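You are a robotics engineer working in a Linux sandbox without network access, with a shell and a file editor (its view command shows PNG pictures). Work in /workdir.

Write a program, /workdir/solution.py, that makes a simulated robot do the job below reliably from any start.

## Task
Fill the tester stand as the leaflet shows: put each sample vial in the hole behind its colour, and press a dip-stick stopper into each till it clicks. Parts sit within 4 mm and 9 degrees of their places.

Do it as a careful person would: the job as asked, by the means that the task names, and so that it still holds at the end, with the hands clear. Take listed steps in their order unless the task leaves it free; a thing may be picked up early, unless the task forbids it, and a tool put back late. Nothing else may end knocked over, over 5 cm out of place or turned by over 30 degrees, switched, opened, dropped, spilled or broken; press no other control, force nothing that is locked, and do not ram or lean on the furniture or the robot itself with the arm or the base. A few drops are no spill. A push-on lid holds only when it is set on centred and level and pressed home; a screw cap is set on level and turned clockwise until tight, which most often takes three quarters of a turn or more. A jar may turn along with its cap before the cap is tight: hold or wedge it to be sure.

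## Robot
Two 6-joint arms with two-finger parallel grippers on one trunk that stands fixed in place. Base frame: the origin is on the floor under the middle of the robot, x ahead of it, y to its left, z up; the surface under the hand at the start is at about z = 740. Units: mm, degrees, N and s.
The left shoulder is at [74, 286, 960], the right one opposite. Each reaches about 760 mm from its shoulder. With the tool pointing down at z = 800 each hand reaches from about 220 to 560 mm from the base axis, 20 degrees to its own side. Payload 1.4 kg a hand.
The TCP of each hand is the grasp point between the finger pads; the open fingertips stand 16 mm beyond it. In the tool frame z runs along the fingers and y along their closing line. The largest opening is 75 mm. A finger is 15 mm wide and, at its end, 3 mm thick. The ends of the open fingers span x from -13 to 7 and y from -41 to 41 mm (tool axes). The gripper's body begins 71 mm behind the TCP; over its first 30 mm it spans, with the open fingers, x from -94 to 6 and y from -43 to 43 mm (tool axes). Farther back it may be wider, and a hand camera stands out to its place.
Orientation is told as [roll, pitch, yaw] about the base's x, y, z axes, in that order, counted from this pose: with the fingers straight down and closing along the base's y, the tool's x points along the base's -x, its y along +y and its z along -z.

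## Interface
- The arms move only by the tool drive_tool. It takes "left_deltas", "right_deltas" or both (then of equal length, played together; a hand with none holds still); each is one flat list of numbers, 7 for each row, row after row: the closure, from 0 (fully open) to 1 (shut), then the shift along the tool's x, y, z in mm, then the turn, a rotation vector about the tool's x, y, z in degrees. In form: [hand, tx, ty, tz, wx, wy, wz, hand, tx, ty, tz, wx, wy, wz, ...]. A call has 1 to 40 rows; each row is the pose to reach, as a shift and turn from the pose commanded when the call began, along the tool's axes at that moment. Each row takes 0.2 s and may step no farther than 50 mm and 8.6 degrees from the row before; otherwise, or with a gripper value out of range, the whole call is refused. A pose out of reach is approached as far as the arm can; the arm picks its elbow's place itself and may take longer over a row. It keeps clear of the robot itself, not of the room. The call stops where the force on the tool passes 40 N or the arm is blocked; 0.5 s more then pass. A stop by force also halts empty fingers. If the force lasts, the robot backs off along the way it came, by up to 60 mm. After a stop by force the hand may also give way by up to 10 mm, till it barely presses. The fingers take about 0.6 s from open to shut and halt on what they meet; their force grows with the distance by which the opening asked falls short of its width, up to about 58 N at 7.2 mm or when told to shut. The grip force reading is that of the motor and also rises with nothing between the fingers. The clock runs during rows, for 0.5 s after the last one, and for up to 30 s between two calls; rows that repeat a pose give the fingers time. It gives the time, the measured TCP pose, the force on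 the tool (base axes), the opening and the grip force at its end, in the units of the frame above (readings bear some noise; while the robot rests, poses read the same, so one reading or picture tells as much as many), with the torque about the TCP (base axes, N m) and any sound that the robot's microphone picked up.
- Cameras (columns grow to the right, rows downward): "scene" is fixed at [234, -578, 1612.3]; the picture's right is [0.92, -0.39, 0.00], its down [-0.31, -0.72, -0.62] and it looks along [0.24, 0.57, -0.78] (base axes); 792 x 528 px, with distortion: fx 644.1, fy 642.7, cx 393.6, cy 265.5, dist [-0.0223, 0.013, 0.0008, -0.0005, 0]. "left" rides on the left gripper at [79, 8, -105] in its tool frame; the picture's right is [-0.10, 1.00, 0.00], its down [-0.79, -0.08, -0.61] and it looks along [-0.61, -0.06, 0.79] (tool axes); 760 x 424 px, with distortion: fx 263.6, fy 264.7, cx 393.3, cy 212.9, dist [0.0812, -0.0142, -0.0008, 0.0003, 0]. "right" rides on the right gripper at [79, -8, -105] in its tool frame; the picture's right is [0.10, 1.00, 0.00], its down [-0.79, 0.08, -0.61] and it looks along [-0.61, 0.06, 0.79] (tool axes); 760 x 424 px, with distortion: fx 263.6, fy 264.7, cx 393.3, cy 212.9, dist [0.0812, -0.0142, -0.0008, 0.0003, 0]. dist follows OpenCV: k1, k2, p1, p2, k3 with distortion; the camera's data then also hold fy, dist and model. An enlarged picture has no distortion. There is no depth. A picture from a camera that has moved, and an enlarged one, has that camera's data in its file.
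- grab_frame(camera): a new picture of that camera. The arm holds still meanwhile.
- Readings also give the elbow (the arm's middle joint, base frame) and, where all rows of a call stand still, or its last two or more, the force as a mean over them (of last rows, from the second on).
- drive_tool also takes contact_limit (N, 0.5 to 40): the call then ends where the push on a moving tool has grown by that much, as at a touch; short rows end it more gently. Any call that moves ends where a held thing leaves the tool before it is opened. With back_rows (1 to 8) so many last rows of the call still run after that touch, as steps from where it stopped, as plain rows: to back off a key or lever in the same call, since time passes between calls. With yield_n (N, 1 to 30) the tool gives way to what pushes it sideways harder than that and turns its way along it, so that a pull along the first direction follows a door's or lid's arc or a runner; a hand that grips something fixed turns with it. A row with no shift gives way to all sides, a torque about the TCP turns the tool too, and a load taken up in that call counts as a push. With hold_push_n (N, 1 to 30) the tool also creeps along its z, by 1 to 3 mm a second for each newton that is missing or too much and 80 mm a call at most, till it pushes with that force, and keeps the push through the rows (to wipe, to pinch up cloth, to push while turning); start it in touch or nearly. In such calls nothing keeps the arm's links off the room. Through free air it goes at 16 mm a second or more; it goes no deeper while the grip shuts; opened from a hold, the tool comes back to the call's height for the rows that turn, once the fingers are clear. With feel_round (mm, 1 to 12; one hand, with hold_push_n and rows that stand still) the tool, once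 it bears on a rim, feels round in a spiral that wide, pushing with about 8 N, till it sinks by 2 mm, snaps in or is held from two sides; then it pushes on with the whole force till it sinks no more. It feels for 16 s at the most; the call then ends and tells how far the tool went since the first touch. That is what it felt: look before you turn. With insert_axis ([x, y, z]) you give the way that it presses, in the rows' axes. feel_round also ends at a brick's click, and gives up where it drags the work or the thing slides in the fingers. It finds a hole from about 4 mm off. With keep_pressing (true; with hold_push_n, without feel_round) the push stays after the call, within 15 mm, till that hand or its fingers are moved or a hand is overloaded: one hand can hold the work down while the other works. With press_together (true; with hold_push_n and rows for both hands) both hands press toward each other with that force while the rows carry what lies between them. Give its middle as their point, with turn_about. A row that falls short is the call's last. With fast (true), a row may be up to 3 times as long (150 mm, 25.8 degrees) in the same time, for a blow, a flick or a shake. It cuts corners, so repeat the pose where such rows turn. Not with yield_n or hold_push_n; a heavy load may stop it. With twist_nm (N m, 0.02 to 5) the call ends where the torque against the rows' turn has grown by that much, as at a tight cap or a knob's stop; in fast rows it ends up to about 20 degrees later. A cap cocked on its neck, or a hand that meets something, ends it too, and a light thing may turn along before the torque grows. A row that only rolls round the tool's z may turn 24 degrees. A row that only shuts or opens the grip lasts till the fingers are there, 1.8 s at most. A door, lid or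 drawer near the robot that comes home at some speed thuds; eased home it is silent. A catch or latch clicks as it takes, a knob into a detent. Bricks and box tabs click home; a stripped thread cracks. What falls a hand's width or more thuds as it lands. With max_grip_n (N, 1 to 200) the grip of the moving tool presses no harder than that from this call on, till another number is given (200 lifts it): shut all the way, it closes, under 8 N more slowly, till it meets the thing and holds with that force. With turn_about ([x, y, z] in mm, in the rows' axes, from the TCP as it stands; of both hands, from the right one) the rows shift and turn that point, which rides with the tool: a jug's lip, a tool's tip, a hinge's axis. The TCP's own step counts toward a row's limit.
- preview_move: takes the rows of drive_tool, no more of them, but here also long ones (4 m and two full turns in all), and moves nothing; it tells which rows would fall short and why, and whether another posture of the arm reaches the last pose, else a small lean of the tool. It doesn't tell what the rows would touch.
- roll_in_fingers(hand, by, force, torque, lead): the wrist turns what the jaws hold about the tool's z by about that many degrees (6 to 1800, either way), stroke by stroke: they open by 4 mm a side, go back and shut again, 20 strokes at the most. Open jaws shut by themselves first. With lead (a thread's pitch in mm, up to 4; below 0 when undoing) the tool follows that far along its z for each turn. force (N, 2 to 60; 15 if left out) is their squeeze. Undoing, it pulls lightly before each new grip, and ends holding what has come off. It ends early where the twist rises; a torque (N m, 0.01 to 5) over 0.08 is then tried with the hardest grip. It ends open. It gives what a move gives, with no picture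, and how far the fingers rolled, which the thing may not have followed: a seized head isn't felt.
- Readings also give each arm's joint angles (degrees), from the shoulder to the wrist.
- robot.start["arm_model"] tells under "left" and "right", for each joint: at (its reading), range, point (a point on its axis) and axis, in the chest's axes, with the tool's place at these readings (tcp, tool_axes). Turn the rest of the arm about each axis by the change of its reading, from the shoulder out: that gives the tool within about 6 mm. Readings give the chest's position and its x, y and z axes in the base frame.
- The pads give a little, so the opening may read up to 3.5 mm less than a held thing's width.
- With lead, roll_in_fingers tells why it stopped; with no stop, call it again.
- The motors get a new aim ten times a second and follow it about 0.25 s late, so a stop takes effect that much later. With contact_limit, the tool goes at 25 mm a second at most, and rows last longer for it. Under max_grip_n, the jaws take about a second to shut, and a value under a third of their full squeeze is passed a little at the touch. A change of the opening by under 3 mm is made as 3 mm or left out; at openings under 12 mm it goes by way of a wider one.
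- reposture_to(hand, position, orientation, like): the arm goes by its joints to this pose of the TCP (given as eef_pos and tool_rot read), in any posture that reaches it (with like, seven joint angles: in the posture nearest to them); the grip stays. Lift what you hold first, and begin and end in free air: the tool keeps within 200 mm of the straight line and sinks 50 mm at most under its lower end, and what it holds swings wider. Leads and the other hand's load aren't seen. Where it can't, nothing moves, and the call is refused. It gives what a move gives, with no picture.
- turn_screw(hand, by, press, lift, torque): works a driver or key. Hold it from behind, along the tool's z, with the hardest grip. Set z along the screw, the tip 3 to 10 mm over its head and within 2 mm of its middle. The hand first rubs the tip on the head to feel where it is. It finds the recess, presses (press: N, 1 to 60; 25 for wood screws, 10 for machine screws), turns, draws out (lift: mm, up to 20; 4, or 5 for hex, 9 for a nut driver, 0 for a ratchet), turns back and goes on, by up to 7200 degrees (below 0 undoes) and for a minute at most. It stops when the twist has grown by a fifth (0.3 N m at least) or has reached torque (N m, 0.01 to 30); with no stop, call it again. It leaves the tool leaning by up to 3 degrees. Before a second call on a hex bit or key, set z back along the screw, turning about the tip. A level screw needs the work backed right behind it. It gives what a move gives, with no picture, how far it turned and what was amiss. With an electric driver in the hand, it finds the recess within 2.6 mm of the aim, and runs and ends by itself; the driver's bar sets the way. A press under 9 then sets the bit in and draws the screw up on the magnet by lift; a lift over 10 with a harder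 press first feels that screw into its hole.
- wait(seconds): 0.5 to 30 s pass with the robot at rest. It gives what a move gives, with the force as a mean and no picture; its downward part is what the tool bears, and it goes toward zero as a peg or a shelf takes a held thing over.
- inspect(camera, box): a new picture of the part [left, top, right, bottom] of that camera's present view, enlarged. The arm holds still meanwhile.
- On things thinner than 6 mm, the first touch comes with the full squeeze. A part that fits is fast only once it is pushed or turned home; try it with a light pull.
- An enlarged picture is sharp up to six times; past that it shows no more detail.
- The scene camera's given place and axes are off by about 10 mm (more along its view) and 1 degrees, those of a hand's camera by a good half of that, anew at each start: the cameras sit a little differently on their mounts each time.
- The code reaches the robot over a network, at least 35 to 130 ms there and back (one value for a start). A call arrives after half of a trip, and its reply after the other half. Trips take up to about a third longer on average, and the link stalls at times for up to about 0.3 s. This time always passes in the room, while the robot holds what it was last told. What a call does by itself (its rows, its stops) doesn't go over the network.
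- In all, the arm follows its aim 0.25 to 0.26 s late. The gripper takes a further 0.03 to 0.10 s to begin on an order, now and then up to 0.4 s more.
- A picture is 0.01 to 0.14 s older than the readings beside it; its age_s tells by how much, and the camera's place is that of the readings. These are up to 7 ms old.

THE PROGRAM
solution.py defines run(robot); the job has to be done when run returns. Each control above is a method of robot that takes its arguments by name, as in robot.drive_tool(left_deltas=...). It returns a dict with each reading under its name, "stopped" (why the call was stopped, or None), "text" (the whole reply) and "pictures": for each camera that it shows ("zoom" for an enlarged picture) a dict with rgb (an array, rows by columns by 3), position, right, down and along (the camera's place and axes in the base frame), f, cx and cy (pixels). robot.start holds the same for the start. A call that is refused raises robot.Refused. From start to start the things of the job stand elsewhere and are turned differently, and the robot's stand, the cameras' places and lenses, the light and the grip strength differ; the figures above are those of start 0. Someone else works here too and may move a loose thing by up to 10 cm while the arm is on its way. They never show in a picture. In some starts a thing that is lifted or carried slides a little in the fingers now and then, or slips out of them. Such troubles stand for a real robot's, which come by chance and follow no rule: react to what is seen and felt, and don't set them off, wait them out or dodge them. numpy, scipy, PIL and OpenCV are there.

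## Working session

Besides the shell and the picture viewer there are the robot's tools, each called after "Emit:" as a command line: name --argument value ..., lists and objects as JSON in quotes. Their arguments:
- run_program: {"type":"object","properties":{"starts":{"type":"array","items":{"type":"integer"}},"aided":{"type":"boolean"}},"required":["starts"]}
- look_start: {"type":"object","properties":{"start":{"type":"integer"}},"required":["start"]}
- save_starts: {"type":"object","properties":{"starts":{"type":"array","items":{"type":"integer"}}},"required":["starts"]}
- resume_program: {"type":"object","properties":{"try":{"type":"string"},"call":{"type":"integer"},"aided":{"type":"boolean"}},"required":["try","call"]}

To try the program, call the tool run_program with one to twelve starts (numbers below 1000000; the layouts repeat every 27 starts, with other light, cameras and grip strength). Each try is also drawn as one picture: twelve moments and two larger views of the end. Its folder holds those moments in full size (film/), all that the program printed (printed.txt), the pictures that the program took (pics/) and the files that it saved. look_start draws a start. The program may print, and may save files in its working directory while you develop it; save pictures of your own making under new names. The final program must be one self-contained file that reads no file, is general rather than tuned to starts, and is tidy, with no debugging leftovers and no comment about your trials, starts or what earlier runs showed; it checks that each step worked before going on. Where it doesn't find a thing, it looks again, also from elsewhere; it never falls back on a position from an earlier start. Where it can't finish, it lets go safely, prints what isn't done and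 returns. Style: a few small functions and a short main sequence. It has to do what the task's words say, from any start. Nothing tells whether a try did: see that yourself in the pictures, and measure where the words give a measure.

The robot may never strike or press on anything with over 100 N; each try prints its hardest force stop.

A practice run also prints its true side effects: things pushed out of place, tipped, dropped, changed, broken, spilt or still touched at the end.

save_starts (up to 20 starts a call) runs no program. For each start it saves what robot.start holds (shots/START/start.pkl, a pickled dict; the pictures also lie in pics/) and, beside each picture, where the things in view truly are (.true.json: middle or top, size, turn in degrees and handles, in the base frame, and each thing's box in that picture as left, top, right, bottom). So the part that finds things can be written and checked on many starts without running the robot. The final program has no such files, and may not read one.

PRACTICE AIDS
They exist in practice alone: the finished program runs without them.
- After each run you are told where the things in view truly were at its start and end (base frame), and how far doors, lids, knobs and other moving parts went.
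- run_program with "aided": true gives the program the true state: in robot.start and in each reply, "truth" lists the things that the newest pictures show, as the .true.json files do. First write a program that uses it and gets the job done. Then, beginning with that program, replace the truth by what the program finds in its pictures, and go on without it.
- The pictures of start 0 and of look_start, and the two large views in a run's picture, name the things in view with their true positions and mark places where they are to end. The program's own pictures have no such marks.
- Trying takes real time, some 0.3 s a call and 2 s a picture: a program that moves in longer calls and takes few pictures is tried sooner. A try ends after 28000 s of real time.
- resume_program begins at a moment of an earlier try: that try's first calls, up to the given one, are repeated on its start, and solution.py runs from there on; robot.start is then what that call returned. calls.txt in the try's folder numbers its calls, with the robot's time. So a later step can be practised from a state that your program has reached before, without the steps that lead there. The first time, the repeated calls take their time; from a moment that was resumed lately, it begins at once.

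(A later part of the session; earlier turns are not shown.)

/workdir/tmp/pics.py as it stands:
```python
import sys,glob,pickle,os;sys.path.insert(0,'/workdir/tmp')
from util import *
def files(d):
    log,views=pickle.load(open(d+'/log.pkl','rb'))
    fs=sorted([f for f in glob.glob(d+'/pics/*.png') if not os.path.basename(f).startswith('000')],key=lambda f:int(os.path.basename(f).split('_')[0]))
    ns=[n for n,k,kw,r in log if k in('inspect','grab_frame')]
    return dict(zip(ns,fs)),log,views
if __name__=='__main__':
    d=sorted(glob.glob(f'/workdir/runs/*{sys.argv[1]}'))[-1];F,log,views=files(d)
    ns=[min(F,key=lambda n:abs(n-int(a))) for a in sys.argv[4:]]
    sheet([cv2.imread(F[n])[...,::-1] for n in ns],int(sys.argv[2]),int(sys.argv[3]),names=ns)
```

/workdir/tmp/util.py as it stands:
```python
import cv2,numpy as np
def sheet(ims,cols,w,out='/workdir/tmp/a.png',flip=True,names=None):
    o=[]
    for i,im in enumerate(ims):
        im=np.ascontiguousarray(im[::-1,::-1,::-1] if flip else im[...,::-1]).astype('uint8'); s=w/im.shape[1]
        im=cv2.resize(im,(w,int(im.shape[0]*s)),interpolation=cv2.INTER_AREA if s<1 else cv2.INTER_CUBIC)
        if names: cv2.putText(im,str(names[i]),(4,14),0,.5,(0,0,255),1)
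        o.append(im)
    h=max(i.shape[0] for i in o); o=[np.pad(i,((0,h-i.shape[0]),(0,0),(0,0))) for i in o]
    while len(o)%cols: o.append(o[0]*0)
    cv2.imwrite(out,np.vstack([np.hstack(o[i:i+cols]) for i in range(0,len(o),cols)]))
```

Emit:
run_program --starts '[70,110,155,2003,4567,8088,15015,26026,48000,99999,123456,777778]'

```text
start 70: the program ran to its end; ended at 513 s after 445 calls; force stops 0; side effects: none; picture: runs/036_start70/film.png
truly, at the start (base frame, mm): marble tester stand middle [518.0, -22.0, 753.0], turned -152.0 degrees; pink sample vial middle [505.0, 189.0, 768.0], turned -54.0 degrees; green sample vial middle [496.0, 136.0, 768.0], turned -54.0 degrees; yellow sample vial middle [483.0, 219.0, 768.0], turned -54.0 degrees; purple sample vial middle [452.0, 197.0, 768.0], turned -54.0 degrees; orange sample vial middle [527.0, 158.0, 768.0], turned -54.0 degrees; blue sample vial middle [474.0, 166.0, 768.0], turned -54.0 degrees; dip-stick stopper middle [486.0, -144.0, 772.0], turned -112.0 degrees; dip-stick stopper middle [472.0, -179.0, 772.0], turned -112.0 degrees; dip-stick stopper middle [458.0, -214.0, 772.0], turned -112.0 degrees; dip-stick stopper middle [522.0, -158.0, 772.0], turned -112.0 degrees; dip-stick stopper middle [507.0, -193.0, 772.0], turned -112.0 degrees; dip-stick stopper middle [493.0, -228.0, 772.0], turned -112.0 degrees; purple roll-on bottle middle [495.0, -454.0, 773.0], turned -90.0 degrees; yellow roll-on bottle middle [495.0, -510.0, 773.0], turned -90.0 degrees; blue roll-on bottle middle [495.0, -398.0, 773.0], turned -90.0 degrees
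truly, at the end (base frame, mm): marble tester stand middle [518.0, -22.0, 753.0], turned -152.0 degrees; pink sample vial middle [597.0, 8.0, 771.0], turned -71.0 degrees; green sample vial middle [567.0, -7.0, 771.0], turned -65.0 degrees; yellow sample vial middle [537.0, -23.0, 771.0], turned -75.0 degrees; purple sample vial middle [507.0, -39.0, 771.0], turned -74.0 degrees; orange sample vial middle [477.0, -55.0, 771.0], turned -78.0 degrees; blue sample vial middle [448.0, -71.0, 771.0], turned -81.0 degrees; dip-stick stopper middle [507.0, -39.0, 781.0], turned -101.0 degrees; dip-stick stopper middle [567.0, -7.0, 781.0], turned -98.0 degrees; dip-stick stopper middle [597.0, 8.0, 781.0], turned -96.0 degrees; dip-stick stopper middle [448.0, -71.0, 781.0], turned -97.0 degrees; dip-stick stopper middle [477.0, -55.0, 781.0], turned -94.0 degrees; dip-stick stopper middle [537.0, -23.0, 781.0], turned -91.0 degrees; blue roll-on bottle middle [495.0, -398.0, 773.0], turned -90.0 degrees; purple roll-on bottle middle [495.0, -454.0, 773.0], turned -90.0 degrees; yellow roll-on bottle middle [495.0, -510.0, 773.0], turned -90.0 degrees

start 110: the program ran to its end; ended at 534 s after 433 calls; force stops 0; side effects: none; picture: runs/036_start110/film.png
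truly, at the start (base frame, mm): marble tester stand middle [518.0, 64.0, 753.0], turned -27.0 degrees; pink sample vial middle [605.0, 252.0, 768.0], turned -99.0 degrees; green sample vial middle [562.0, 220.0, 768.0], turned -99.0 degrees; yellow sample vial middle [611.0, 289.0, 768.0], turned -99.0 degrees; purple sample vial middle [573.0, 295.0, 768.0], turned -99.0 degrees; orange sample vial middle [599.0, 214.0, 768.0], turned -99.0 degrees; blue sample vial middle [567.0, 258.0, 768.0], turned -99.0 degrees; dip-stick stopper middle [521.0, -65.0, 772.0], turned -107.0 degrees; dip-stick stopper middle [510.0, -101.0, 772.0], turned -107.0 degrees; dip-stick stopper middle [500.0, -138.0, 772.0], turned -107.0 degrees; dip-stick stopper middle [558.0, -75.0, 772.0], turned -107.0 degrees; dip-stick stopper middle [547.0, -112.0, 772.0], turned -107.0 degrees; dip-stick stopper middle [536.0, -148.0, 772.0], turned -107.0 degrees; yellow roll-on bottle middle [545.0, -410.0, 773.0], turned -90.0 degrees; purple roll-on bottle middle [545.0, -354.0, 773.0], turned -90.0 degrees; blue roll-on bottle middle [545.0, -298.0, 773.0], turned -90.0 degrees
truly, at the end (base frame, mm): marble tester stand middle [518.0, 64.0, 753.0], turned -27.0 degrees; pink sample vial middle [447.0, 111.0, 771.0], turned -120.0 degrees; green sample vial middle [477.0, 96.0, 771.0], turned -114.0 degrees; yellow sample vial middle [507.0, 80.0, 771.0], turned -124.0 degrees; purple sample vial middle [537.0, 64.0, 771.0], turned -129.0 degrees; orange sample vial middle [567.0, 50.0, 771.0], turned -116.0 degrees; blue sample vial middle [598.0, 33.0, 771.0], turned -120.0 degrees; dip-stick stopper middle [507.0, 80.0, 781.0], turned -94.0 degrees; dip-stick stopper middle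 [567.0, 50.0, 781.0], turned -95.0 degrees; dip-stick stopper middle [598.0, 33.0, 781.0], turned -94.0 degrees; dip-stick stopper middle [447.0, 111.0, 781.0], turned -86.0 degrees; dip-stick stopper middle [477.0, 96.0, 781.0], turned -87.0 degrees; dip-stick stopper middle [537.0, 64.0, 781.0], turned -86.0 degrees; purple roll-on bottle middle [545.0, -354.0, 773.0], turned -90.0 degrees; yellow roll-on bottle middle [545.0, -410.0, 773.0], turned -90.0 degrees; blue roll-on bottle middle [545.0, -298.0, 773.0], turned -90.0 degrees

start 155: the program ran to its end; ended at 588 s after 468 calls; force stops 0; side effects: none; picture: runs/036_start155/film.png
truly, at the start (base frame, mm): marble tester stand middle [530.0, 13.0, 753.0], turned -109.0 degrees; pink sample vial middle [398.0, 152.0, 768.0], turned -62.0 degrees; green sample vial middle [382.0, 100.0, 768.0], turned -62.0 degrees; yellow sample vial middle [380.0, 185.0, 768.0], turned -62.0 degrees; purple sample vial middle [346.0, 167.0, 768.0], turned -62.0 degrees; orange sample vial middle [416.0, 118.0, 768.0], turned -62.0 degrees; blue sample vial middle [364.0, 134.0, 768.0], turned -62.0 degrees; dip-stick stopper middle [530.0, -158.0, 772.0], turned -77.0 degrees; dip-stick stopper middle [538.0, -195.0, 772.0], turned -77.0 degrees; dip-stick stopper middle [534.0, -256.0, 772.0], turned 33.0 degrees; dip-stick stopper middle [567.0, -149.0, 772.0], turned -77.0 degrees; dip-stick stopper middle [576.0, -186.0, 772.0], turned -77.0 degrees; dip-stick stopper middle [584.0, -224.0, 772.0], turned -77.0 degrees; vial block middle [381.0, 143.0, 748.0], turned -62.0 degrees; yellow roll-on bottle middle [445.0, -460.0, 773.0], turned -90.0 degrees; purple roll-on bottle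 middle [445.0, -404.0, 773.0], turned -90.0 degrees
truly, at the end (base frame, mm): marble tester stand middle [530.0, 13.0, 753.0], turned -109.0 degrees; pink sample vial middle [566.0, 89.0, 771.0], turned -60.0 degrees; green sample vial middle [555.0, 57.0, 771.0], turned -57.0 degrees; yellow sample vial middle [544.0, 25.0, 771.0], turned -70.0 degrees; purple sample vial middle [533.0, -7.0, 771.0], turned -70.0 degrees; orange sample vial middle [523.0, -39.0, 771.0], turned -73.0 degrees; blue sample vial middle [512.0, -71.0, 771.0], turned -73.0 degrees; dip-stick stopper middle [523.0, -39.0, 781.0], turned -64.0 degrees; dip-stick stopper middle [533.0, -7.0, 781.0], turned -57.0 degrees; dip-stick stopper middle [512.0, -71.0, 781.0], turned 21.0 degrees; dip-stick stopper middle [544.0, 25.0, 781.0], turned -60.0 degrees; dip-stick stopper middle [555.0, 57.0, 781.0], turned -53.0 degrees; dip-stick stopper middle [566.0, 89.0, 781.0], turned -48.0 degrees; blue roll-on bottle middle [445.0, -348.0, 773.0], turned -90.0 degrees; purple roll-on bottle middle [445.0, -404.0, 773.0], turned -90.0 degrees; yellow roll-on bottle middle [445.0, -460.0, 773.0], turned -90.0 degrees

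start 2003: the program ran to its end; ended at 530 s after 430 calls; force stops 0; side effects: none; picture: runs/036_start2003/film.png
truly, at the start (base frame, mm): marble tester stand middle [530.0, 18.0, 753.0], turned 52.0 degrees; pink sample vial middle [503.0, 211.0, 768.0], turned -85.0 degrees; green sample vial middle [468.0, 170.0, 768.0], turned -85.0 degrees; yellow sample vial middle [499.0, 249.0, 768.0], turned -85.0 degrees; purple sample vial middle [462.0, 246.0, 768.0], turned -85.0 degrees; orange sample vial middle [506.0, 173.0, 768.0], turned -85.0 degrees; blue sample vial middle [465.0, 208.0, 768.0], turned -85.0 degrees; dip-stick stopper middle [485.0, -167.0, 772.0], turned -77.0 degrees; dip-stick stopper middle [494.0, -204.0, 772.0], turned -77.0 degrees; dip-stick stopper middle [502.0, -241.0, 772.0], turned -77.0 degrees; dip-stick stopper middle [522.0, -159.0, 772.0], turned -77.0 degrees; dip-stick stopper middle [531.0, -196.0, 772.0], turned -77.0 degrees; dip-stick stopper middle [539.0, -233.0, 772.0], turned -77.0 degrees; yellow roll-on bottle middle [445.0, -460.0, 773.0], turned -90.0 degrees; purple roll-on bottle middle [445.0, -404.0, 773.0], turned -90.0 degrees; blue roll-on bottle middle [445.0, -348.0, 773.0], turned -90.0 degrees
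truly, at the end (base frame, mm): marble tester stand middle [530.0, 18.0, 753.0], turned 52.0 degrees; pink sample vial middle [470.0, -43.0, 771.0], turned -111.0 degrees; green sample vial middle [491.0, -16.0, 771.0], turned -104.0 degrees; yellow sample vial middle [512.0, 11.0, 771.0], turned -110.0 degrees; purple sample vial middle [533.0, 37.0, 771.0], turned -107.0 degrees; orange sample vial middle [553.0, 64.0, 771.0], turned -96.0 degrees; blue sample vial middle [574.0, 91.0, 771.0], turned -93.0 degrees; dip-stick stopper middle [533.0, 37.0, 781.0], turned -60.0 degrees; dip-stick stopper middle [574.0, 91.0, 781.0], turned -53.0 degrees; dip-stick stopper middle [553.0, 64.0, 781.0], turned -46.0 degrees; dip-stick stopper middle [470.0, -43.0, 781.0], turned -63.0 degrees; dip-stick stopper middle [512.0, 11.0, 781.0], turned -55.0 degrees; dip-stick stopper middle [491.0, -16.0, 781.0], turned -51.0 degrees; blue roll-on bottle middle [445.0, -348.0, 773.0], turned -90.0 degrees; purple roll-on bottle middle [445.0, -404.0, 773.0], turned -90.0 degrees; yellow roll-on bottle middle [445.0, -460.0, 773.0], turned -90.0 degrees

start 4567: the program ran to its end; ended at 514 s after 415 calls; force stops 0; side effects: none; picture: runs/036_start4567/film.png
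truly, at the start (base frame, mm): marble tester stand middle [567.0, 2.0, 753.0], turned 143.0 degrees; pink sample vial middle [510.0, 167.0, 768.0], turned -118.0 degrees; green sample vial middle [458.0, 152.0, 768.0], turned -118.0 degrees; yellow sample vial middle [528.0, 201.0, 768.0], turned -118.0 degrees; purple sample vial middle [494.0, 219.0, 768.0], turned -118.0 degrees; orange sample vial middle [492.0, 134.0, 768.0], turned -118.0 degrees; blue sample vial middle [476.0, 185.0, 768.0], turned -118.0 degrees; dip-stick stopper middle [470.0, -192.0, 772.0], turned -71.0 degrees; dip-stick stopper middle [483.0, -228.0, 772.0], turned -71.0 degrees; dip-stick stopper middle [495.0, -264.0, 772.0], turned -71.0 degrees; dip-stick stopper middle [506.0, -180.0, 772.0], turned -71.0 degrees; dip-stick stopper middle [519.0, -216.0, 772.0], turned -71.0 degrees; dip-stick stopper middle [531.0, -252.0, 772.0], turned -71.0 degrees; yellow roll-on bottle middle [445.0, -460.0, 773.0], turned -90.0 degrees; purple roll-on bottle middle [445.0, -404.0, 773.0], turned -90.0 degrees; blue roll-on bottle middle [445.0, -348.0, 773.0], turned -90.0 degrees
truly, at the end (base frame, mm): marble tester stand middle [567.0, 2.0, 753.0], turned 143.0 degrees; pink sample vial middle [629.0, -58.0, 771.0], turned -143.0 degrees; green sample vial middle [602.0, -37.0, 771.0], turned -140.0 degrees; yellow sample vial middle [575.0, -17.0, 771.0], turned -138.0 degrees; purple sample vial middle [547.0, 3.0, 771.0], turned -138.0 degrees; orange sample vial middle [520.0, 24.0, 771.0], turned -127.0 degrees; blue sample vial middle [493.0, 44.0, 771.0], turned -133.0 degrees; dip-stick stopper middle [629.0, -58.0, 781.0], turned -63.0 degrees; dip-stick stopper middle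 [602.0, -37.0, 781.0], turned -55.0 degrees; dip-stick stopper middle [575.0, -17.0, 781.0], turned -47.0 degrees; dip-stick stopper middle [547.0, 3.0, 781.0], turned -54.0 degrees; dip-stick stopper middle [520.0, 24.0, 781.0], turned -46.0 degrees; dip-stick stopper middle [493.0, 44.0, 781.0], turned -38.0 degrees; blue roll-on bottle middle [445.0, -348.0, 773.0], turned -90.0 degrees; purple roll-on bottle middle [445.0, -404.0, 773.0], turned -90.0 degrees; yellow roll-on bottle middle [445.0, -460.0, 773.0], turned -90.0 degrees

start 8088: the program ran to its end; ended at 553 s after 475 calls; force stops 0; side effects: none; picture: runs/036_start8088/film.png
truly, at the start (base frame, mm): marble tester stand middle [513.0, -53.0, 753.0], turned 30.0 degrees; pink sample vial middle [541.0, 188.0, 768.0], turned -85.0 degrees; green sample vial middle [507.0, 147.0, 768.0], turned -85.0 degrees; yellow sample vial middle [538.0, 226.0, 768.0], turned -85.0 degrees; purple sample vial middle [500.0, 223.0, 768.0], turned -85.0 degrees; orange sample vial middle [545.0, 150.0, 768.0], turned -85.0 degrees; blue sample vial middle [504.0, 185.0, 768.0], turned -85.0 degrees; dip-stick stopper middle [525.0, -174.0, 772.0], turned -112.0 degrees; dip-stick stopper middle [510.0, -209.0, 772.0], turned -112.0 degrees; dip-stick stopper middle [496.0, -244.0, 772.0], turned -112.0 degrees; dip-stick stopper middle [560.0, -188.0, 772.0], turned -112.0 degrees; dip-stick stopper middle [546.0, -223.0, 772.0], turned -112.0 degrees; dip-stick stopper middle [532.0, -259.0, 772.0], turned -112.0 degrees; purple roll-on bottle middle [495.0, -454.0, 773.0], turned -90.0 degrees; yellow roll-on bottle middle [495.0, -510.0, 773.0], turned -90.0 degrees;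 blue roll-on bottle middle [495.0, -398.0, 773.0], turned -90.0 degrees
truly, at the end (base frame, mm): marble tester stand middle [513.0, -53.0, 753.0], turned 30.0 degrees; pink sample vial middle [434.0, -87.0, 771.0], turned -116.0 degrees; green sample vial middle [464.0, -70.0, 771.0], turned -110.0 degrees; yellow sample vial middle [494.0, -52.0, 771.0], turned -114.0 degrees; purple sample vial middle [523.0, -36.0, 771.0], turned -111.0 degrees; orange sample vial middle [552.0, -19.0, 771.0], turned -101.0 degrees; blue sample vial middle [581.0, -2.0, 771.0], turned -101.0 degrees; dip-stick stopper middle [494.0, -52.0, 781.0], turned -97.0 degrees; dip-stick stopper middle [552.0, -19.0, 781.0], turned -93.0 degrees; dip-stick stopper middle [581.0, -2.0, 781.0], turned -90.0 degrees; dip-stick stopper middle [434.0, -87.0, 781.0], turned -96.0 degrees; dip-stick stopper middle [464.0, -70.0, 781.0], turned -91.0 degrees; dip-stick stopper middle [523.0, -36.0, 781.0], turned -87.0 degrees; blue roll-on bottle middle [495.0, -398.0, 773.0], turned -90.0 degrees; purple roll-on bottle middle [495.0, -454.0, 773.0], turned -90.0 degrees; yellow roll-on bottle middle [495.0, -510.0, 773.0], turned -90.0 degrees

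start 15015: the program ran to its end; ended at 502 s after 431 calls; force stops 0; side effects: none; picture: runs/036_start15015/film.png
truly, at the start (base frame, mm): marble tester stand middle [545.0, -69.0, 753.0], turned 22.0 degrees; pink sample vial middle [534.0, 103.0, 768.0], turned -92.0 degrees; green sample vial middle [495.0, 66.0, 768.0], turned -92.0 degrees; yellow sample vial middle [535.0, 141.0, 768.0], turned -92.0 degrees; purple sample vial middle [497.0, 142.0, 768.0], turned -92.0 degrees; orange sample vial middle [533.0, 65.0, 768.0], turned -92.0 degrees; blue sample vial middle [496.0, 104.0, 768.0], turned -92.0 degrees; dip-stick stopper middle [545.0, -193.0, 772.0], turned -82.0 degrees; dip-stick stopper middle [550.0, -231.0, 772.0], turned -82.0 degrees; dip-stick stopper middle [555.0, -269.0, 772.0], turned -82.0 degrees; dip-stick stopper middle [583.0, -188.0, 772.0], turned -82.0 degrees; dip-stick stopper middle [588.0, -226.0, 772.0], turned -82.0 degrees; dip-stick stopper middle [593.0, -263.0, 772.0], turned -82.0 degrees; vial block middle [515.0, 103.0, 748.0], turned -92.0 degrees; stopper block middle [569.0, -228.0, 763.0], turned -82.0 degrees; blue roll-on bottle middle [495.0, -448.0, 773.0], turned -90.0 degrees
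truly, at the end (base frame, mm): marble tester stand middle [545.0, -69.0, 753.0], turned 22.0 degrees; pink sample vial middle [463.0, -92.0, 771.0], turned -113.0 degrees; green sample vial middle [494.0, -79.0, 771.0], turned -104.0 degrees; yellow sample vial middle [526.0, -66.0, 771.0], turned -109.0 degrees; purple sample vial middle [557.0, -53.0, 771.0], turned -107.0 degrees; orange sample vial middle [588.0, -40.0, 771.0], turned -101.0 degrees; blue sample vial middle [620.0, -27.0, 771.0], turned -109.0 degrees; dip-stick stopper middle [588.0, -40.0, 781.0], turned -68.0 degrees; dip-stick stopper middle [620.0, -27.0, 781.0], turned -64.0 degrees; dip-stick stopper middle [557.0, -53.0, 781.0], turned -58.0 degrees; dip-stick stopper middle [494.0, -79.0, 781.0], turned -67.0 degrees; dip-stick stopper middle [526.0, -66.0, 781.0], turned -64.0 degrees; dip-stick stopper middle [463.0, -92.0, 781.0], turned -58.0 degrees; blue roll-on bottle middle [495.0, -448.0, 773.0], turned -90.0 degrees; purple roll-on bottle middle [495.0, -504.0, 773.0], turned -90.0 degrees; red roll-on bottle middle [555.0, -448.0, 773.0], turned -90.0 degrees

start 26026: the program ran to its end; ended at 492 s after 413 calls; force stops 0; side effects: none; picture: runs/036_start26026/film.png
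truly, at the start (base frame, mm): marble tester stand middle [511.0, -42.0, 753.0], turned -80.0 degrees; pink sample vial middle [544.0, 182.0, 768.0], turned -103.0 degrees; green sample vial middle [498.0, 154.0, 768.0], turned -103.0 degrees; yellow sample vial middle [553.0, 219.0, 768.0], turned -103.0 degrees; purple sample vial middle [516.0, 228.0, 768.0], turned -103.0 degrees; orange sample vial middle [535.0, 145.0, 768.0], turned -103.0 degrees; blue sample vial middle [507.0, 191.0, 768.0], turned -103.0 degrees; dip-stick stopper middle [391.0, -211.0, 772.0], turned -72.0 degrees; dip-stick stopper middle [403.0, -247.0, 772.0], turned -72.0 degrees; dip-stick stopper middle [415.0, -284.0, 772.0], turned -72.0 degrees; dip-stick stopper middle [428.0, -200.0, 772.0], turned -72.0 degrees; dip-stick stopper middle [439.0, -236.0, 772.0], turned -72.0 degrees; dip-stick stopper middle [451.0, -272.0, 772.0], turned -72.0 degrees; stopper block middle [421.0, -242.0, 763.0], turned -72.0 degrees; blue roll-on bottle middle [495.0, -398.0, 773.0], turned -90.0 degrees; red roll-on bottle middle [555.0, -398.0, 773.0], turned -90.0 degrees
truly, at the end (base frame, mm): marble tester stand middle [511.0, -42.0, 753.0], turned -80.0 degrees; pink sample vial middle [506.0, 44.0, 771.0], turned -120.0 degrees; green sample vial middle [512.0, 10.0, 771.0], turned -117.0 degrees; yellow sample vial middle [518.0, -23.0, 771.0], turned -130.0 degrees; purple sample vial middle [524.0, -57.0, 771.0], turned -134.0 degrees; orange sample vial middle [529.0, -91.0, 771.0], turned -125.0 degrees; blue sample vial middle [535.0, -123.0, 771.0], turned -129.0 degrees; dip-stick stopper middle [506.0, 44.0, 781.0], turned -50.0 degrees; dip-stick stopper middle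 [512.0, 10.0, 781.0], turned -46.0 degrees; dip-stick stopper middle [518.0, -23.0, 781.0], turned -44.0 degrees; dip-stick stopper middle [524.0, -57.0, 781.0], turned -61.0 degrees; dip-stick stopper middle [529.0, -91.0, 781.0], turned -59.0 degrees; dip-stick stopper middle [535.0, -123.0, 781.0], turned -59.0 degrees; stopper block middle [422.0, -243.0, 763.0], turned -73.0 degrees; blue roll-on bottle middle [495.0, -398.0, 773.0], turned -90.0 degrees; purple roll-on bottle middle [495.0, -454.0, 773.0], turned -90.0 degrees

start 48000: the program ran to its end; ended at 580 s after 457 calls; force stops 0; side effects: none; picture: runs/036_start48000/film.png
truly, at the start (base frame, mm): marble tester stand middle [531.0, 71.0, 753.0], turned 173.0 degrees; pink sample vial middle [537.0, 235.0, 768.0], turned -90.0 degrees; green sample vial middle [499.0, 197.0, 768.0], turned -90.0 degrees; yellow sample vial middle [537.0, 273.0, 768.0], turned -90.0 degrees; purple sample vial middle [499.0, 273.0, 768.0], turned -90.0 degrees; orange sample vial middle [537.0, 197.0, 768.0], turned -90.0 degrees; blue sample vial middle [499.0, 235.0, 768.0], turned -90.0 degrees; dip-stick stopper middle [539.0, -83.0, 772.0], turned -128.0 degrees; dip-stick stopper middle [516.0, -113.0, 772.0], turned -128.0 degrees; dip-stick stopper middle [492.0, -143.0, 772.0], turned -128.0 degrees; dip-stick stopper middle [569.0, -107.0, 772.0], turned -128.0 degrees; dip-stick stopper middle [546.0, -137.0, 772.0], turned -128.0 degrees; dip-stick stopper middle [522.0, -167.0, 772.0], turned -128.0 degrees; yellow roll-on bottle middle [445.0, -410.0, 773.0], turned -90.0 degrees; purple roll-on bottle middle [445.0, -354.0, 773.0], turned -90.0 degrees; blue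 roll-on bottle middle [445.0, -298.0, 773.0], turned -90.0 degrees
truly, at the end (base frame, mm): marble tester stand middle [531.0, 71.0, 753.0], turned 173.0 degrees; pink sample vial middle [613.0, 50.0, 771.0], turned -106.0 degrees; green sample vial middle [579.0, 54.0, 771.0], turned -101.0 degrees; yellow sample vial middle [546.0, 58.0, 771.0], turned -113.0 degrees; purple sample vial middle [513.0, 64.0, 771.0], turned -114.0 degrees; orange sample vial middle [479.0, 68.0, 771.0], turned -106.0 degrees; blue sample vial middle [445.0, 72.0, 771.0], turned -112.0 degrees; dip-stick stopper middle [613.0, 50.0, 781.0], turned -113.0 degrees; dip-stick stopper middle [513.0, 64.0, 781.0], turned -112.0 degrees; dip-stick stopper middle [579.0, 54.0, 781.0], turned -115.0 degrees; dip-stick stopper middle [445.0, 72.0, 781.0], turned -105.0 degrees; dip-stick stopper middle [479.0, 68.0, 781.0], turned -106.0 degrees; dip-stick stopper middle [546.0, 58.0, 781.0], turned -106.0 degrees; purple roll-on bottle middle [445.0, -354.0, 773.0], turned -90.0 degrees; yellow roll-on bottle middle [445.0, -410.0, 773.0], turned -90.0 degrees; blue roll-on bottle middle [445.0, -298.0, 773.0], turned -90.0 degrees

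start 99999: the program ran to its end; ended at 498 s after 441 calls; force stops 0; side effects: none; picture: runs/036_start99999/film.png
truly, at the start (base frame, mm): marble tester stand middle [561.0, 58.0, 753.0], turned -17.0 degrees; pink sample vial middle [533.0, 255.0, 768.0], turned -68.0 degrees; green sample vial middle [512.0, 206.0, 768.0], turned -68.0 degrees; yellow sample vial middle [519.0, 291.0, 768.0], turned -68.0 degrees; purple sample vial middle [484.0, 277.0, 768.0], turned -68.0 degrees; orange sample vial middle [547.0, 220.0, 768.0], turned -68.0 degrees; blue sample vial middle [498.0, 241.0, 768.0], turned -68.0 degrees; dip-stick stopper middle [505.0, -89.0, 772.0], turned -97.0 degrees; dip-stick stopper middle [501.0, -127.0, 772.0], turned -97.0 degrees; dip-stick stopper middle [496.0, -164.0, 772.0], turned -97.0 degrees; dip-stick stopper middle [543.0, -93.0, 772.0], turned -97.0 degrees; dip-stick stopper middle [538.0, -131.0, 772.0], turned -97.0 degrees; dip-stick stopper middle [534.0, -169.0, 772.0], turned -97.0 degrees; yellow roll-on bottle middle [545.0, -410.0, 773.0], turned -90.0 degrees; purple roll-on bottle middle [545.0, -354.0, 773.0], turned -90.0 degrees; blue roll-on bottle middle [545.0, -298.0, 773.0], turned -90.0 degrees
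truly, at the end (base frame, mm): marble tester stand middle [561.0, 58.0, 753.0], turned -17.0 degrees; pink sample vial middle [483.0, 93.0, 771.0], turned -90.0 degrees; green sample vial middle [516.0, 83.0, 771.0], turned -82.0 degrees; yellow sample vial middle [548.0, 73.0, 771.0], turned -94.0 degrees; purple sample vial middle [580.0, 62.0, 771.0], turned -91.0 degrees; orange sample vial middle [613.0, 52.0, 771.0], turned -83.0 degrees; blue sample vial middle [644.0, 42.0, 771.0], turned -84.0 degrees; dip-stick stopper middle [644.0, 42.0, 781.0], turned -81.0 degrees; dip-stick stopper middle [613.0, 52.0, 781.0], turned -76.0 degrees; dip-stick stopper middle [548.0, 73.0, 781.0], turned -77.0 degrees; dip-stick stopper middle [580.0, 62.0, 781.0], turned -81.0 degrees; dip-stick stopper middle [483.0, 93.0, 781.0], turned -74.0 degrees; dip-stick stopper middle [516.0, 83.0, 781.0], turned -72.0 degrees; purple roll-on bottle middle [545.0, -354.0, 773.0], turned -90.0 degrees; yellow roll-on bottle middle [545.0, -410.0, 773.0], turned -90.0 degrees; blue roll-on bottle middle [545.0, -298.0, 773.0], turned -90.0 degrees

start 123456: the program ran to its end; ended at 541 s after 435 calls; force stops 0; side effects: none; picture: runs/036_start123456/film.png
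truly, at the start (base frame, mm): marble tester stand middle [571.0, 41.0, 753.0], turned 26.0 degrees; pink sample vial middle [482.0, 190.0, 768.0], turned -91.0 degrees; green sample vial middle [443.0, 153.0, 768.0], turned -91.0 degrees; yellow sample vial middle [483.0, 228.0, 768.0], turned -91.0 degrees; purple sample vial middle [445.0, 229.0, 768.0], turned -91.0 degrees; orange sample vial middle [481.0, 152.0, 768.0], turned -91.0 degrees; blue sample vial middle [444.0, 191.0, 768.0], turned -91.0 degrees; dip-stick stopper middle [496.0, -188.0, 772.0], turned -66.0 degrees; dip-stick stopper middle [511.0, -222.0, 772.0], turned -66.0 degrees; dip-stick stopper middle [526.0, -257.0, 772.0], turned -66.0 degrees; dip-stick stopper middle [530.0, -172.0, 772.0], turned -66.0 degrees; dip-stick stopper middle [546.0, -207.0, 772.0], turned -66.0 degrees; dip-stick stopper middle [561.0, -242.0, 772.0], turned -66.0 degrees; yellow roll-on bottle middle [445.0, -460.0, 773.0], turned -90.0 degrees; purple roll-on bottle middle [445.0, -404.0, 773.0], turned -90.0 degrees; blue roll-on bottle middle [445.0, -348.0, 773.0], turned -90.0 degrees
truly, at the end (base frame, mm): marble tester stand middle [549.0, 41.0, 753.0], turned 26.0 degrees; pink sample vial middle [469.0, 12.0, 771.0], turned -110.0 degrees; green sample vial middle [499.0, 27.0, 771.0], turned -101.0 degrees; yellow sample vial middle [529.0, 42.0, 771.0], turned -105.0 degrees; purple sample vial middle [560.0, 58.0, 771.0], turned -103.0 degrees; orange sample vial middle [590.0, 72.0, 771.0], turned -96.0 degrees; blue sample vial middle [621.0, 88.0, 771.0], turned -95.0 degrees; dip-stick stopper middle [621.0, 88.0, 781.0], turned -36.0 degrees; dip-stick stopper middle [590.0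, 72.0, 781.0], turned -41.0 degrees; dip-stick stopper middle [560.0, 58.0, 781.0], turned -34.0 degrees; dip-stick stopper middle [529.0, 42.0, 781.0], turned -43.0 degrees; dip-stick stopper middle [499.0, 27.0, 781.0], turned -40.0 degrees; dip-stick stopper middle [469.0, 12.0, 781.0], turned -34.0 degrees; blue roll-on bottle middle [445.0, -348.0, 773.0], turned -90.0 degrees; purple roll-on bottle middle [445.0, -404.0, 773.0], turned -90.0 degrees; yellow roll-on bottle middle [445.0, -460.0, 773.0], turned -90.0 degrees

start 777778: the program ran to its end; ended at 525 s after 453 calls; force stops 0; side effects: none; picture: runs/036_start777778/film.png
truly, at the start (base frame, mm): marble tester stand middle [518.0, -22.0, 753.0], turned -152.0 degrees; pink sample vial middle [505.0, 189.0, 768.0], turned -54.0 degrees; green sample vial middle [496.0, 136.0, 768.0], turned -54.0 degrees; yellow sample vial middle [483.0, 219.0, 768.0], turned -54.0 degrees; purple sample vial middle [452.0, 197.0, 768.0], turned -54.0 degrees; orange sample vial middle [527.0, 158.0, 768.0], turned -54.0 degrees; blue sample vial middle [474.0, 166.0, 768.0], turned -54.0 degrees; dip-stick stopper middle [486.0, -144.0, 772.0], turned -112.0 degrees; dip-stick stopper middle [472.0, -179.0, 772.0], turned -112.0 degrees; dip-stick stopper middle [458.0, -214.0, 772.0], turned -112.0 degrees; dip-stick stopper middle [522.0, -158.0, 772.0], turned -112.0 degrees; dip-stick stopper middle [507.0, -193.0, 772.0], turned -112.0 degrees; dip-stick stopper middle [493.0, -228.0, 772.0], turned -112.0 degrees; purple roll-on bottle middle [495.0, -454.0, 773.0], turned -90.0 degrees; yellow roll-on bottle middle [495.0, -510.0, 773.0], turned -90.0 degrees; blue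 roll-on bottle middle [495.0, -398.0, 773.0], turned -90.0 degrees
truly, at the end (base frame, mm): marble tester stand middle [518.0, -22.0, 753.0], turned -152.0 degrees; pink sample vial middle [598.0, 8.0, 771.0], turned -67.0 degrees; green sample vial middle [567.0, -7.0, 771.0], turned -65.0 degrees; yellow sample vial middle [538.0, -23.0, 771.0], turned -76.0 degrees; purple sample vial middle [507.0, -39.0, 771.0], turned -77.0 degrees; orange sample vial middle [477.0, -55.0, 771.0], turned -77.0 degrees; blue sample vial middle [447.0, -71.0, 771.0], turned -81.0 degrees; dip-stick stopper middle [507.0, -39.0, 781.0], turned -102.0 degrees; dip-stick stopper middle [567.0, -7.0, 781.0], turned -98.0 degrees; dip-stick stopper middle [598.0, 8.0, 781.0], turned -95.0 degrees; dip-stick stopper middle [447.0, -71.0, 781.0], turned -99.0 degrees; dip-stick stopper middle [477.0, -55.0, 781.0], turned -95.0 degrees; dip-stick stopper middle [538.0, -23.0, 781.0], turned -91.0 degrees; blue roll-on bottle middle [495.0, -398.0, 773.0], turned -90.0 degrees; purple roll-on bottle middle [495.0, -454.0, 773.0], turned -90.0 degrees; yellow roll-on bottle middle [495.0, -510.0, 773.0], turned -90.0 degrees
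```

```bash
cd /workdir && cp solution.py solution_036.py && cp -r src src_036 && for d in runs/036_*; do echo $d $(cat $d/printed.txt | head -3) snaps $(grep -ci "snap\|click" $d/calls.txt); done; ls runs/036_start70; head -5 runs/036_start70/calls.txt | cut -c1-250
```

```text
runs/036_start110 snaps 0
runs/036_start123456 snaps 0
runs/036_start15015 snaps 0
runs/036_start155 snaps 0
runs/036_start2003 snaps 0
runs/036_start26026 snaps 0
runs/036_start4567 snaps 0
runs/036_start48000 snaps 0
runs/036_start70 snaps 0
runs/036_start777778 snaps 0
runs/036_start8088 snaps 0
runs/036_start99999 snaps 0
calls.txt
film
film.png
pics
printed.txt
solution.py
1 1.8 s drive_tool
2 5.0 s drive_tool
3 5.2 s inspect
4 7.0 s drive_tool
5 7.0 s inspect
```

View /workdir/runs/036_start155/film.png

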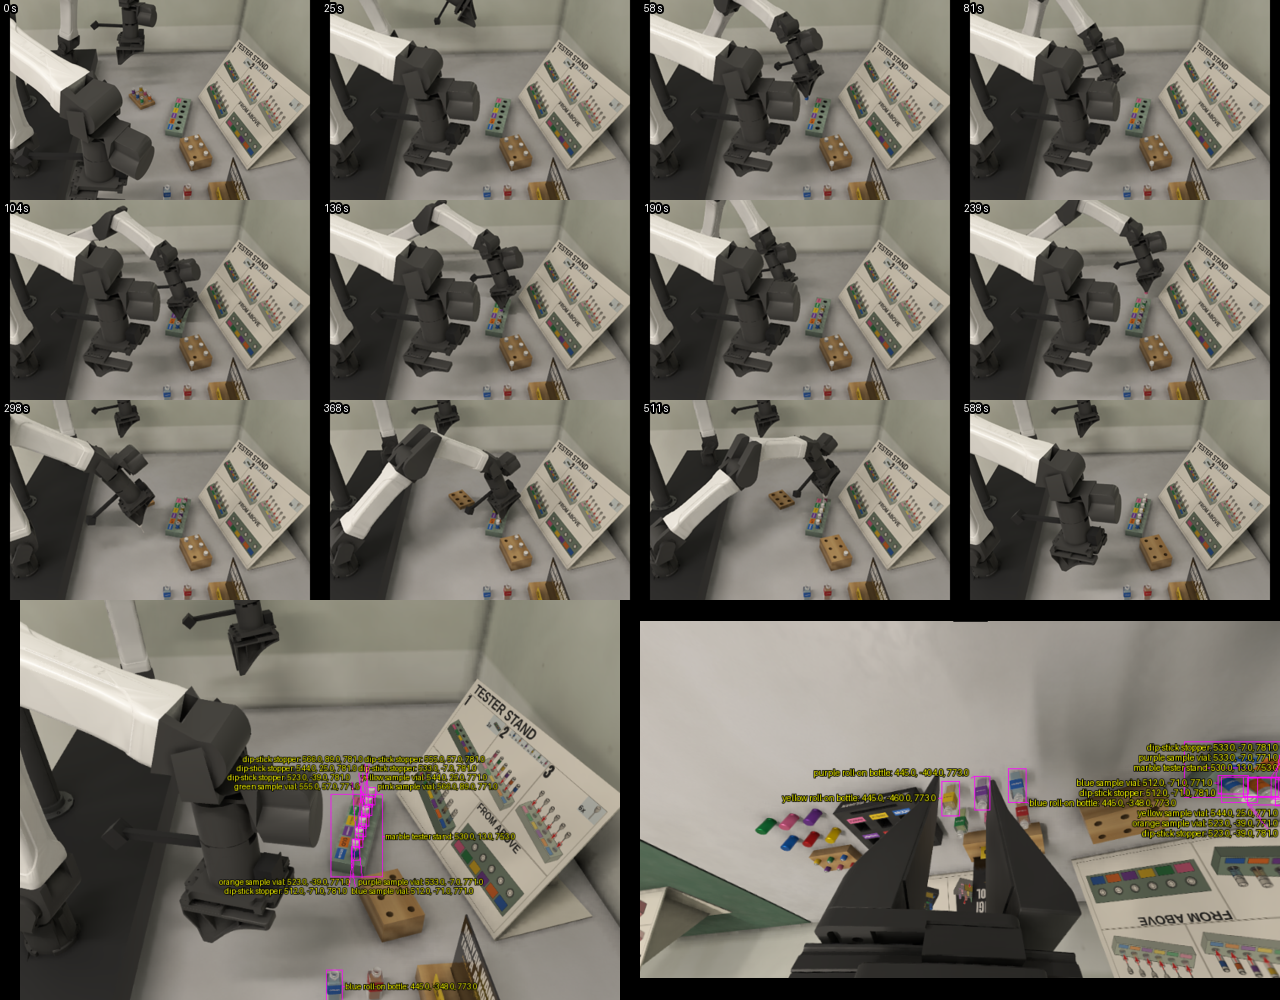

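```bash
cd /workdir && cat tmp/off.py tmp/ed.py tmp/mp.py; for s in 1 2 5 26; do echo == $s; grep -a "EVENT\|TROUBLE" runs/035_start$s/log.txt | cut -c1-120; tail -28 runs/035_start$s/calls.txt | awk '{printf "%s:%s ", $1, substr($4,1,4)}'; echo; done
```

```text
import sys,glob,pickle,re;sys.path.insert(0,'/workdir/tmp')
from pics import files
from util import sheet
exec(''.join(open(f'/workdir/src/{n}.py').read() for n in ('a_base','b_vision','c_arm','d_main')))
np.set_printoptions(precision=1, suppress=True, linewidth=200)
def note(*a): print(*a)
_c={}
def load(run):
    if run not in _c: _c[run]=files(f'/workdir/runs/{run}')
    return _c[run]
def view(run,n):
    F,log,V=load(run);pic,cast,cam,hand,op=V[n]
    return View(dict(pic,rgb=cv2.imread(F[n])[...,::-1]),cast,cam,hand,op)
def vec(s): return np.array([float(x) for x in s.split()])
def draw(v,pose,edges,col=(255,0,0),im=None):
    im=np.clip(v.rgb,0,255).astype('uint8').copy() if im is None else im
    for p in v.project(apply(pose,np.array(edges)[:,:3])): cv2.circle(im,(int(p[0]*16),int(p[1]*16)),10,col,-1,cv2.LINE_AA,4)
    return im
def sub(f,a,b):
    f='/workdir/src/'+{'a':'a_base','b':'b_vision','c':'c_arm','d':'d_main'}[f]+'.py'
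    s=open(f).read();assert s.count(a)==1,(f,a,s.count(a));open(f,'w').write(s.replace(a,b))
def between(f,a,b,new):
    f='/workdir/src/'+{'a':'a_base','b':'b_vision','c':'c_arm','d':'d_main'}[f]+'.py'
    s=open(f).read();i=s.index(a);j=s.index(b,i+1) if b else len(s);open(f,'w').write(s[:i]+new+s[j:])
import sys;sys.path.insert(0,'/workdir/tmp')
from pics import *
ims=[];names=[]
for a in sys.argv[4:]:
    s,ns=a.split(':');F,log,views=files(f'/workdir/runs/{sys.argv[1]}_start{s}')
    for n in ns.split(','):
        n=min(F,key=lambda k:abs(k-int(n)));ims.append(cv2.imread(F[n])[...,::-1]);names.append(f'{s}:{n}')
sheet(ims,int(sys.argv[2]),int(sys.argv[3]),names=names)
== 1
[29] EVENT dropped orange [([499.0, 220.0, 779.0], 0)]
[46] EVENT dropped pink [([502.0, 255.0, 768.0], 0)]
[63] EVENT dropped yellow [([484.0, 320.0, 757.0], 119)]
[80] EVENT dropped green [([464.0, 208.0, 779.0], 0)]
[97] EVENT dropped blue [([451.0, 260.0, 763.0], 90)]
92:driv 93:driv 94:driv 95:driv 96:driv 97:driv 98:driv 99:grab 100:insp 101:insp 102:insp 103:insp 104:driv 105:grab 106:insp 107:insp 108:insp 109:insp 110:driv 111:insp 112:driv 113:insp 114:driv 115:insp 116:driv 117:insp 118:driv 119:driv 
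== 2
[29] EVENT dropped orange [([586.0, 217.0, 766.0], 63)]
[46] EVENT dropped pink [([604.0, 260.0, 771.0], 27)]
[63] TROUBLE something is in the way
[84] EVENT dropped green [([558.0, 214.0, 769.0], 16)]
[101] EVENT dropped blue [([536.0, 254.0, 757.0], 117)]
97:driv 98:driv 99:driv 100:driv 101:driv 102:driv 103:grab 104:insp 105:insp 106:insp 107:insp 108:driv 109:grab 110:insp 111:insp 112:insp 113:insp 114:driv 115:insp 116:driv 117:insp 118:driv 119:insp 120:driv 121:insp 122:driv 123:driv 124:driv 
== 5
[31] EVENT dropped orange [([493.0, 174.0, 766.0], 63)]
[48] EVENT dropped pink [([494.0, 211.0, 771.0], 28)]
[65] EVENT dropped yellow [([485.0, 250.0, 766.0], 63)]
[101] TROUBLE the vial block was not found
[133] TROUBLE the vial block was not found
128:insp 129:driv 130:grab 131:insp 132:insp 133:insp 134:driv 135:grab 136:insp 137:insp 138:insp 139:insp 140:driv 141:grab 142:insp 143:insp 144:insp 145:insp 146:driv 147:insp 148:driv 149:insp 150:driv 151:insp 152:driv 153:insp 154:driv 155:driv 
== 26
[34] EVENT dropped purple [([414.0, 378.0, 747.0], 90)]
[51] EVENT dropped blue [([420.0, 318.0, 779.0], 0)]
[68] EVENT dropped green [([407.0, 276.0, 768.0], 0)]
[85] EVENT dropped yellow [([482.0, 315.0, 768.0], 0)]
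[102] EVENT dropped pink [([458.0, 284.0, 768.0], 0)]
89:insp 90:driv 91:insp 92:driv 93:insp 94:driv 95:insp 96:driv 97:driv 98:driv 99:driv 100:driv 101:driv 102:driv 103:driv 104:grab 105:insp 106:insp 107:driv 108:grab 109:insp 110:insp 111:driv 112:insp 113:driv 114:insp 115:driv 116:driv 
```

```bash
cd /workdir && python3 tmp/mp.py 035 3 600 1:99,100,101,111,113,115,117 2:115,117,119,121 26:105,112,114 5:147
```

```text
(no output)
```

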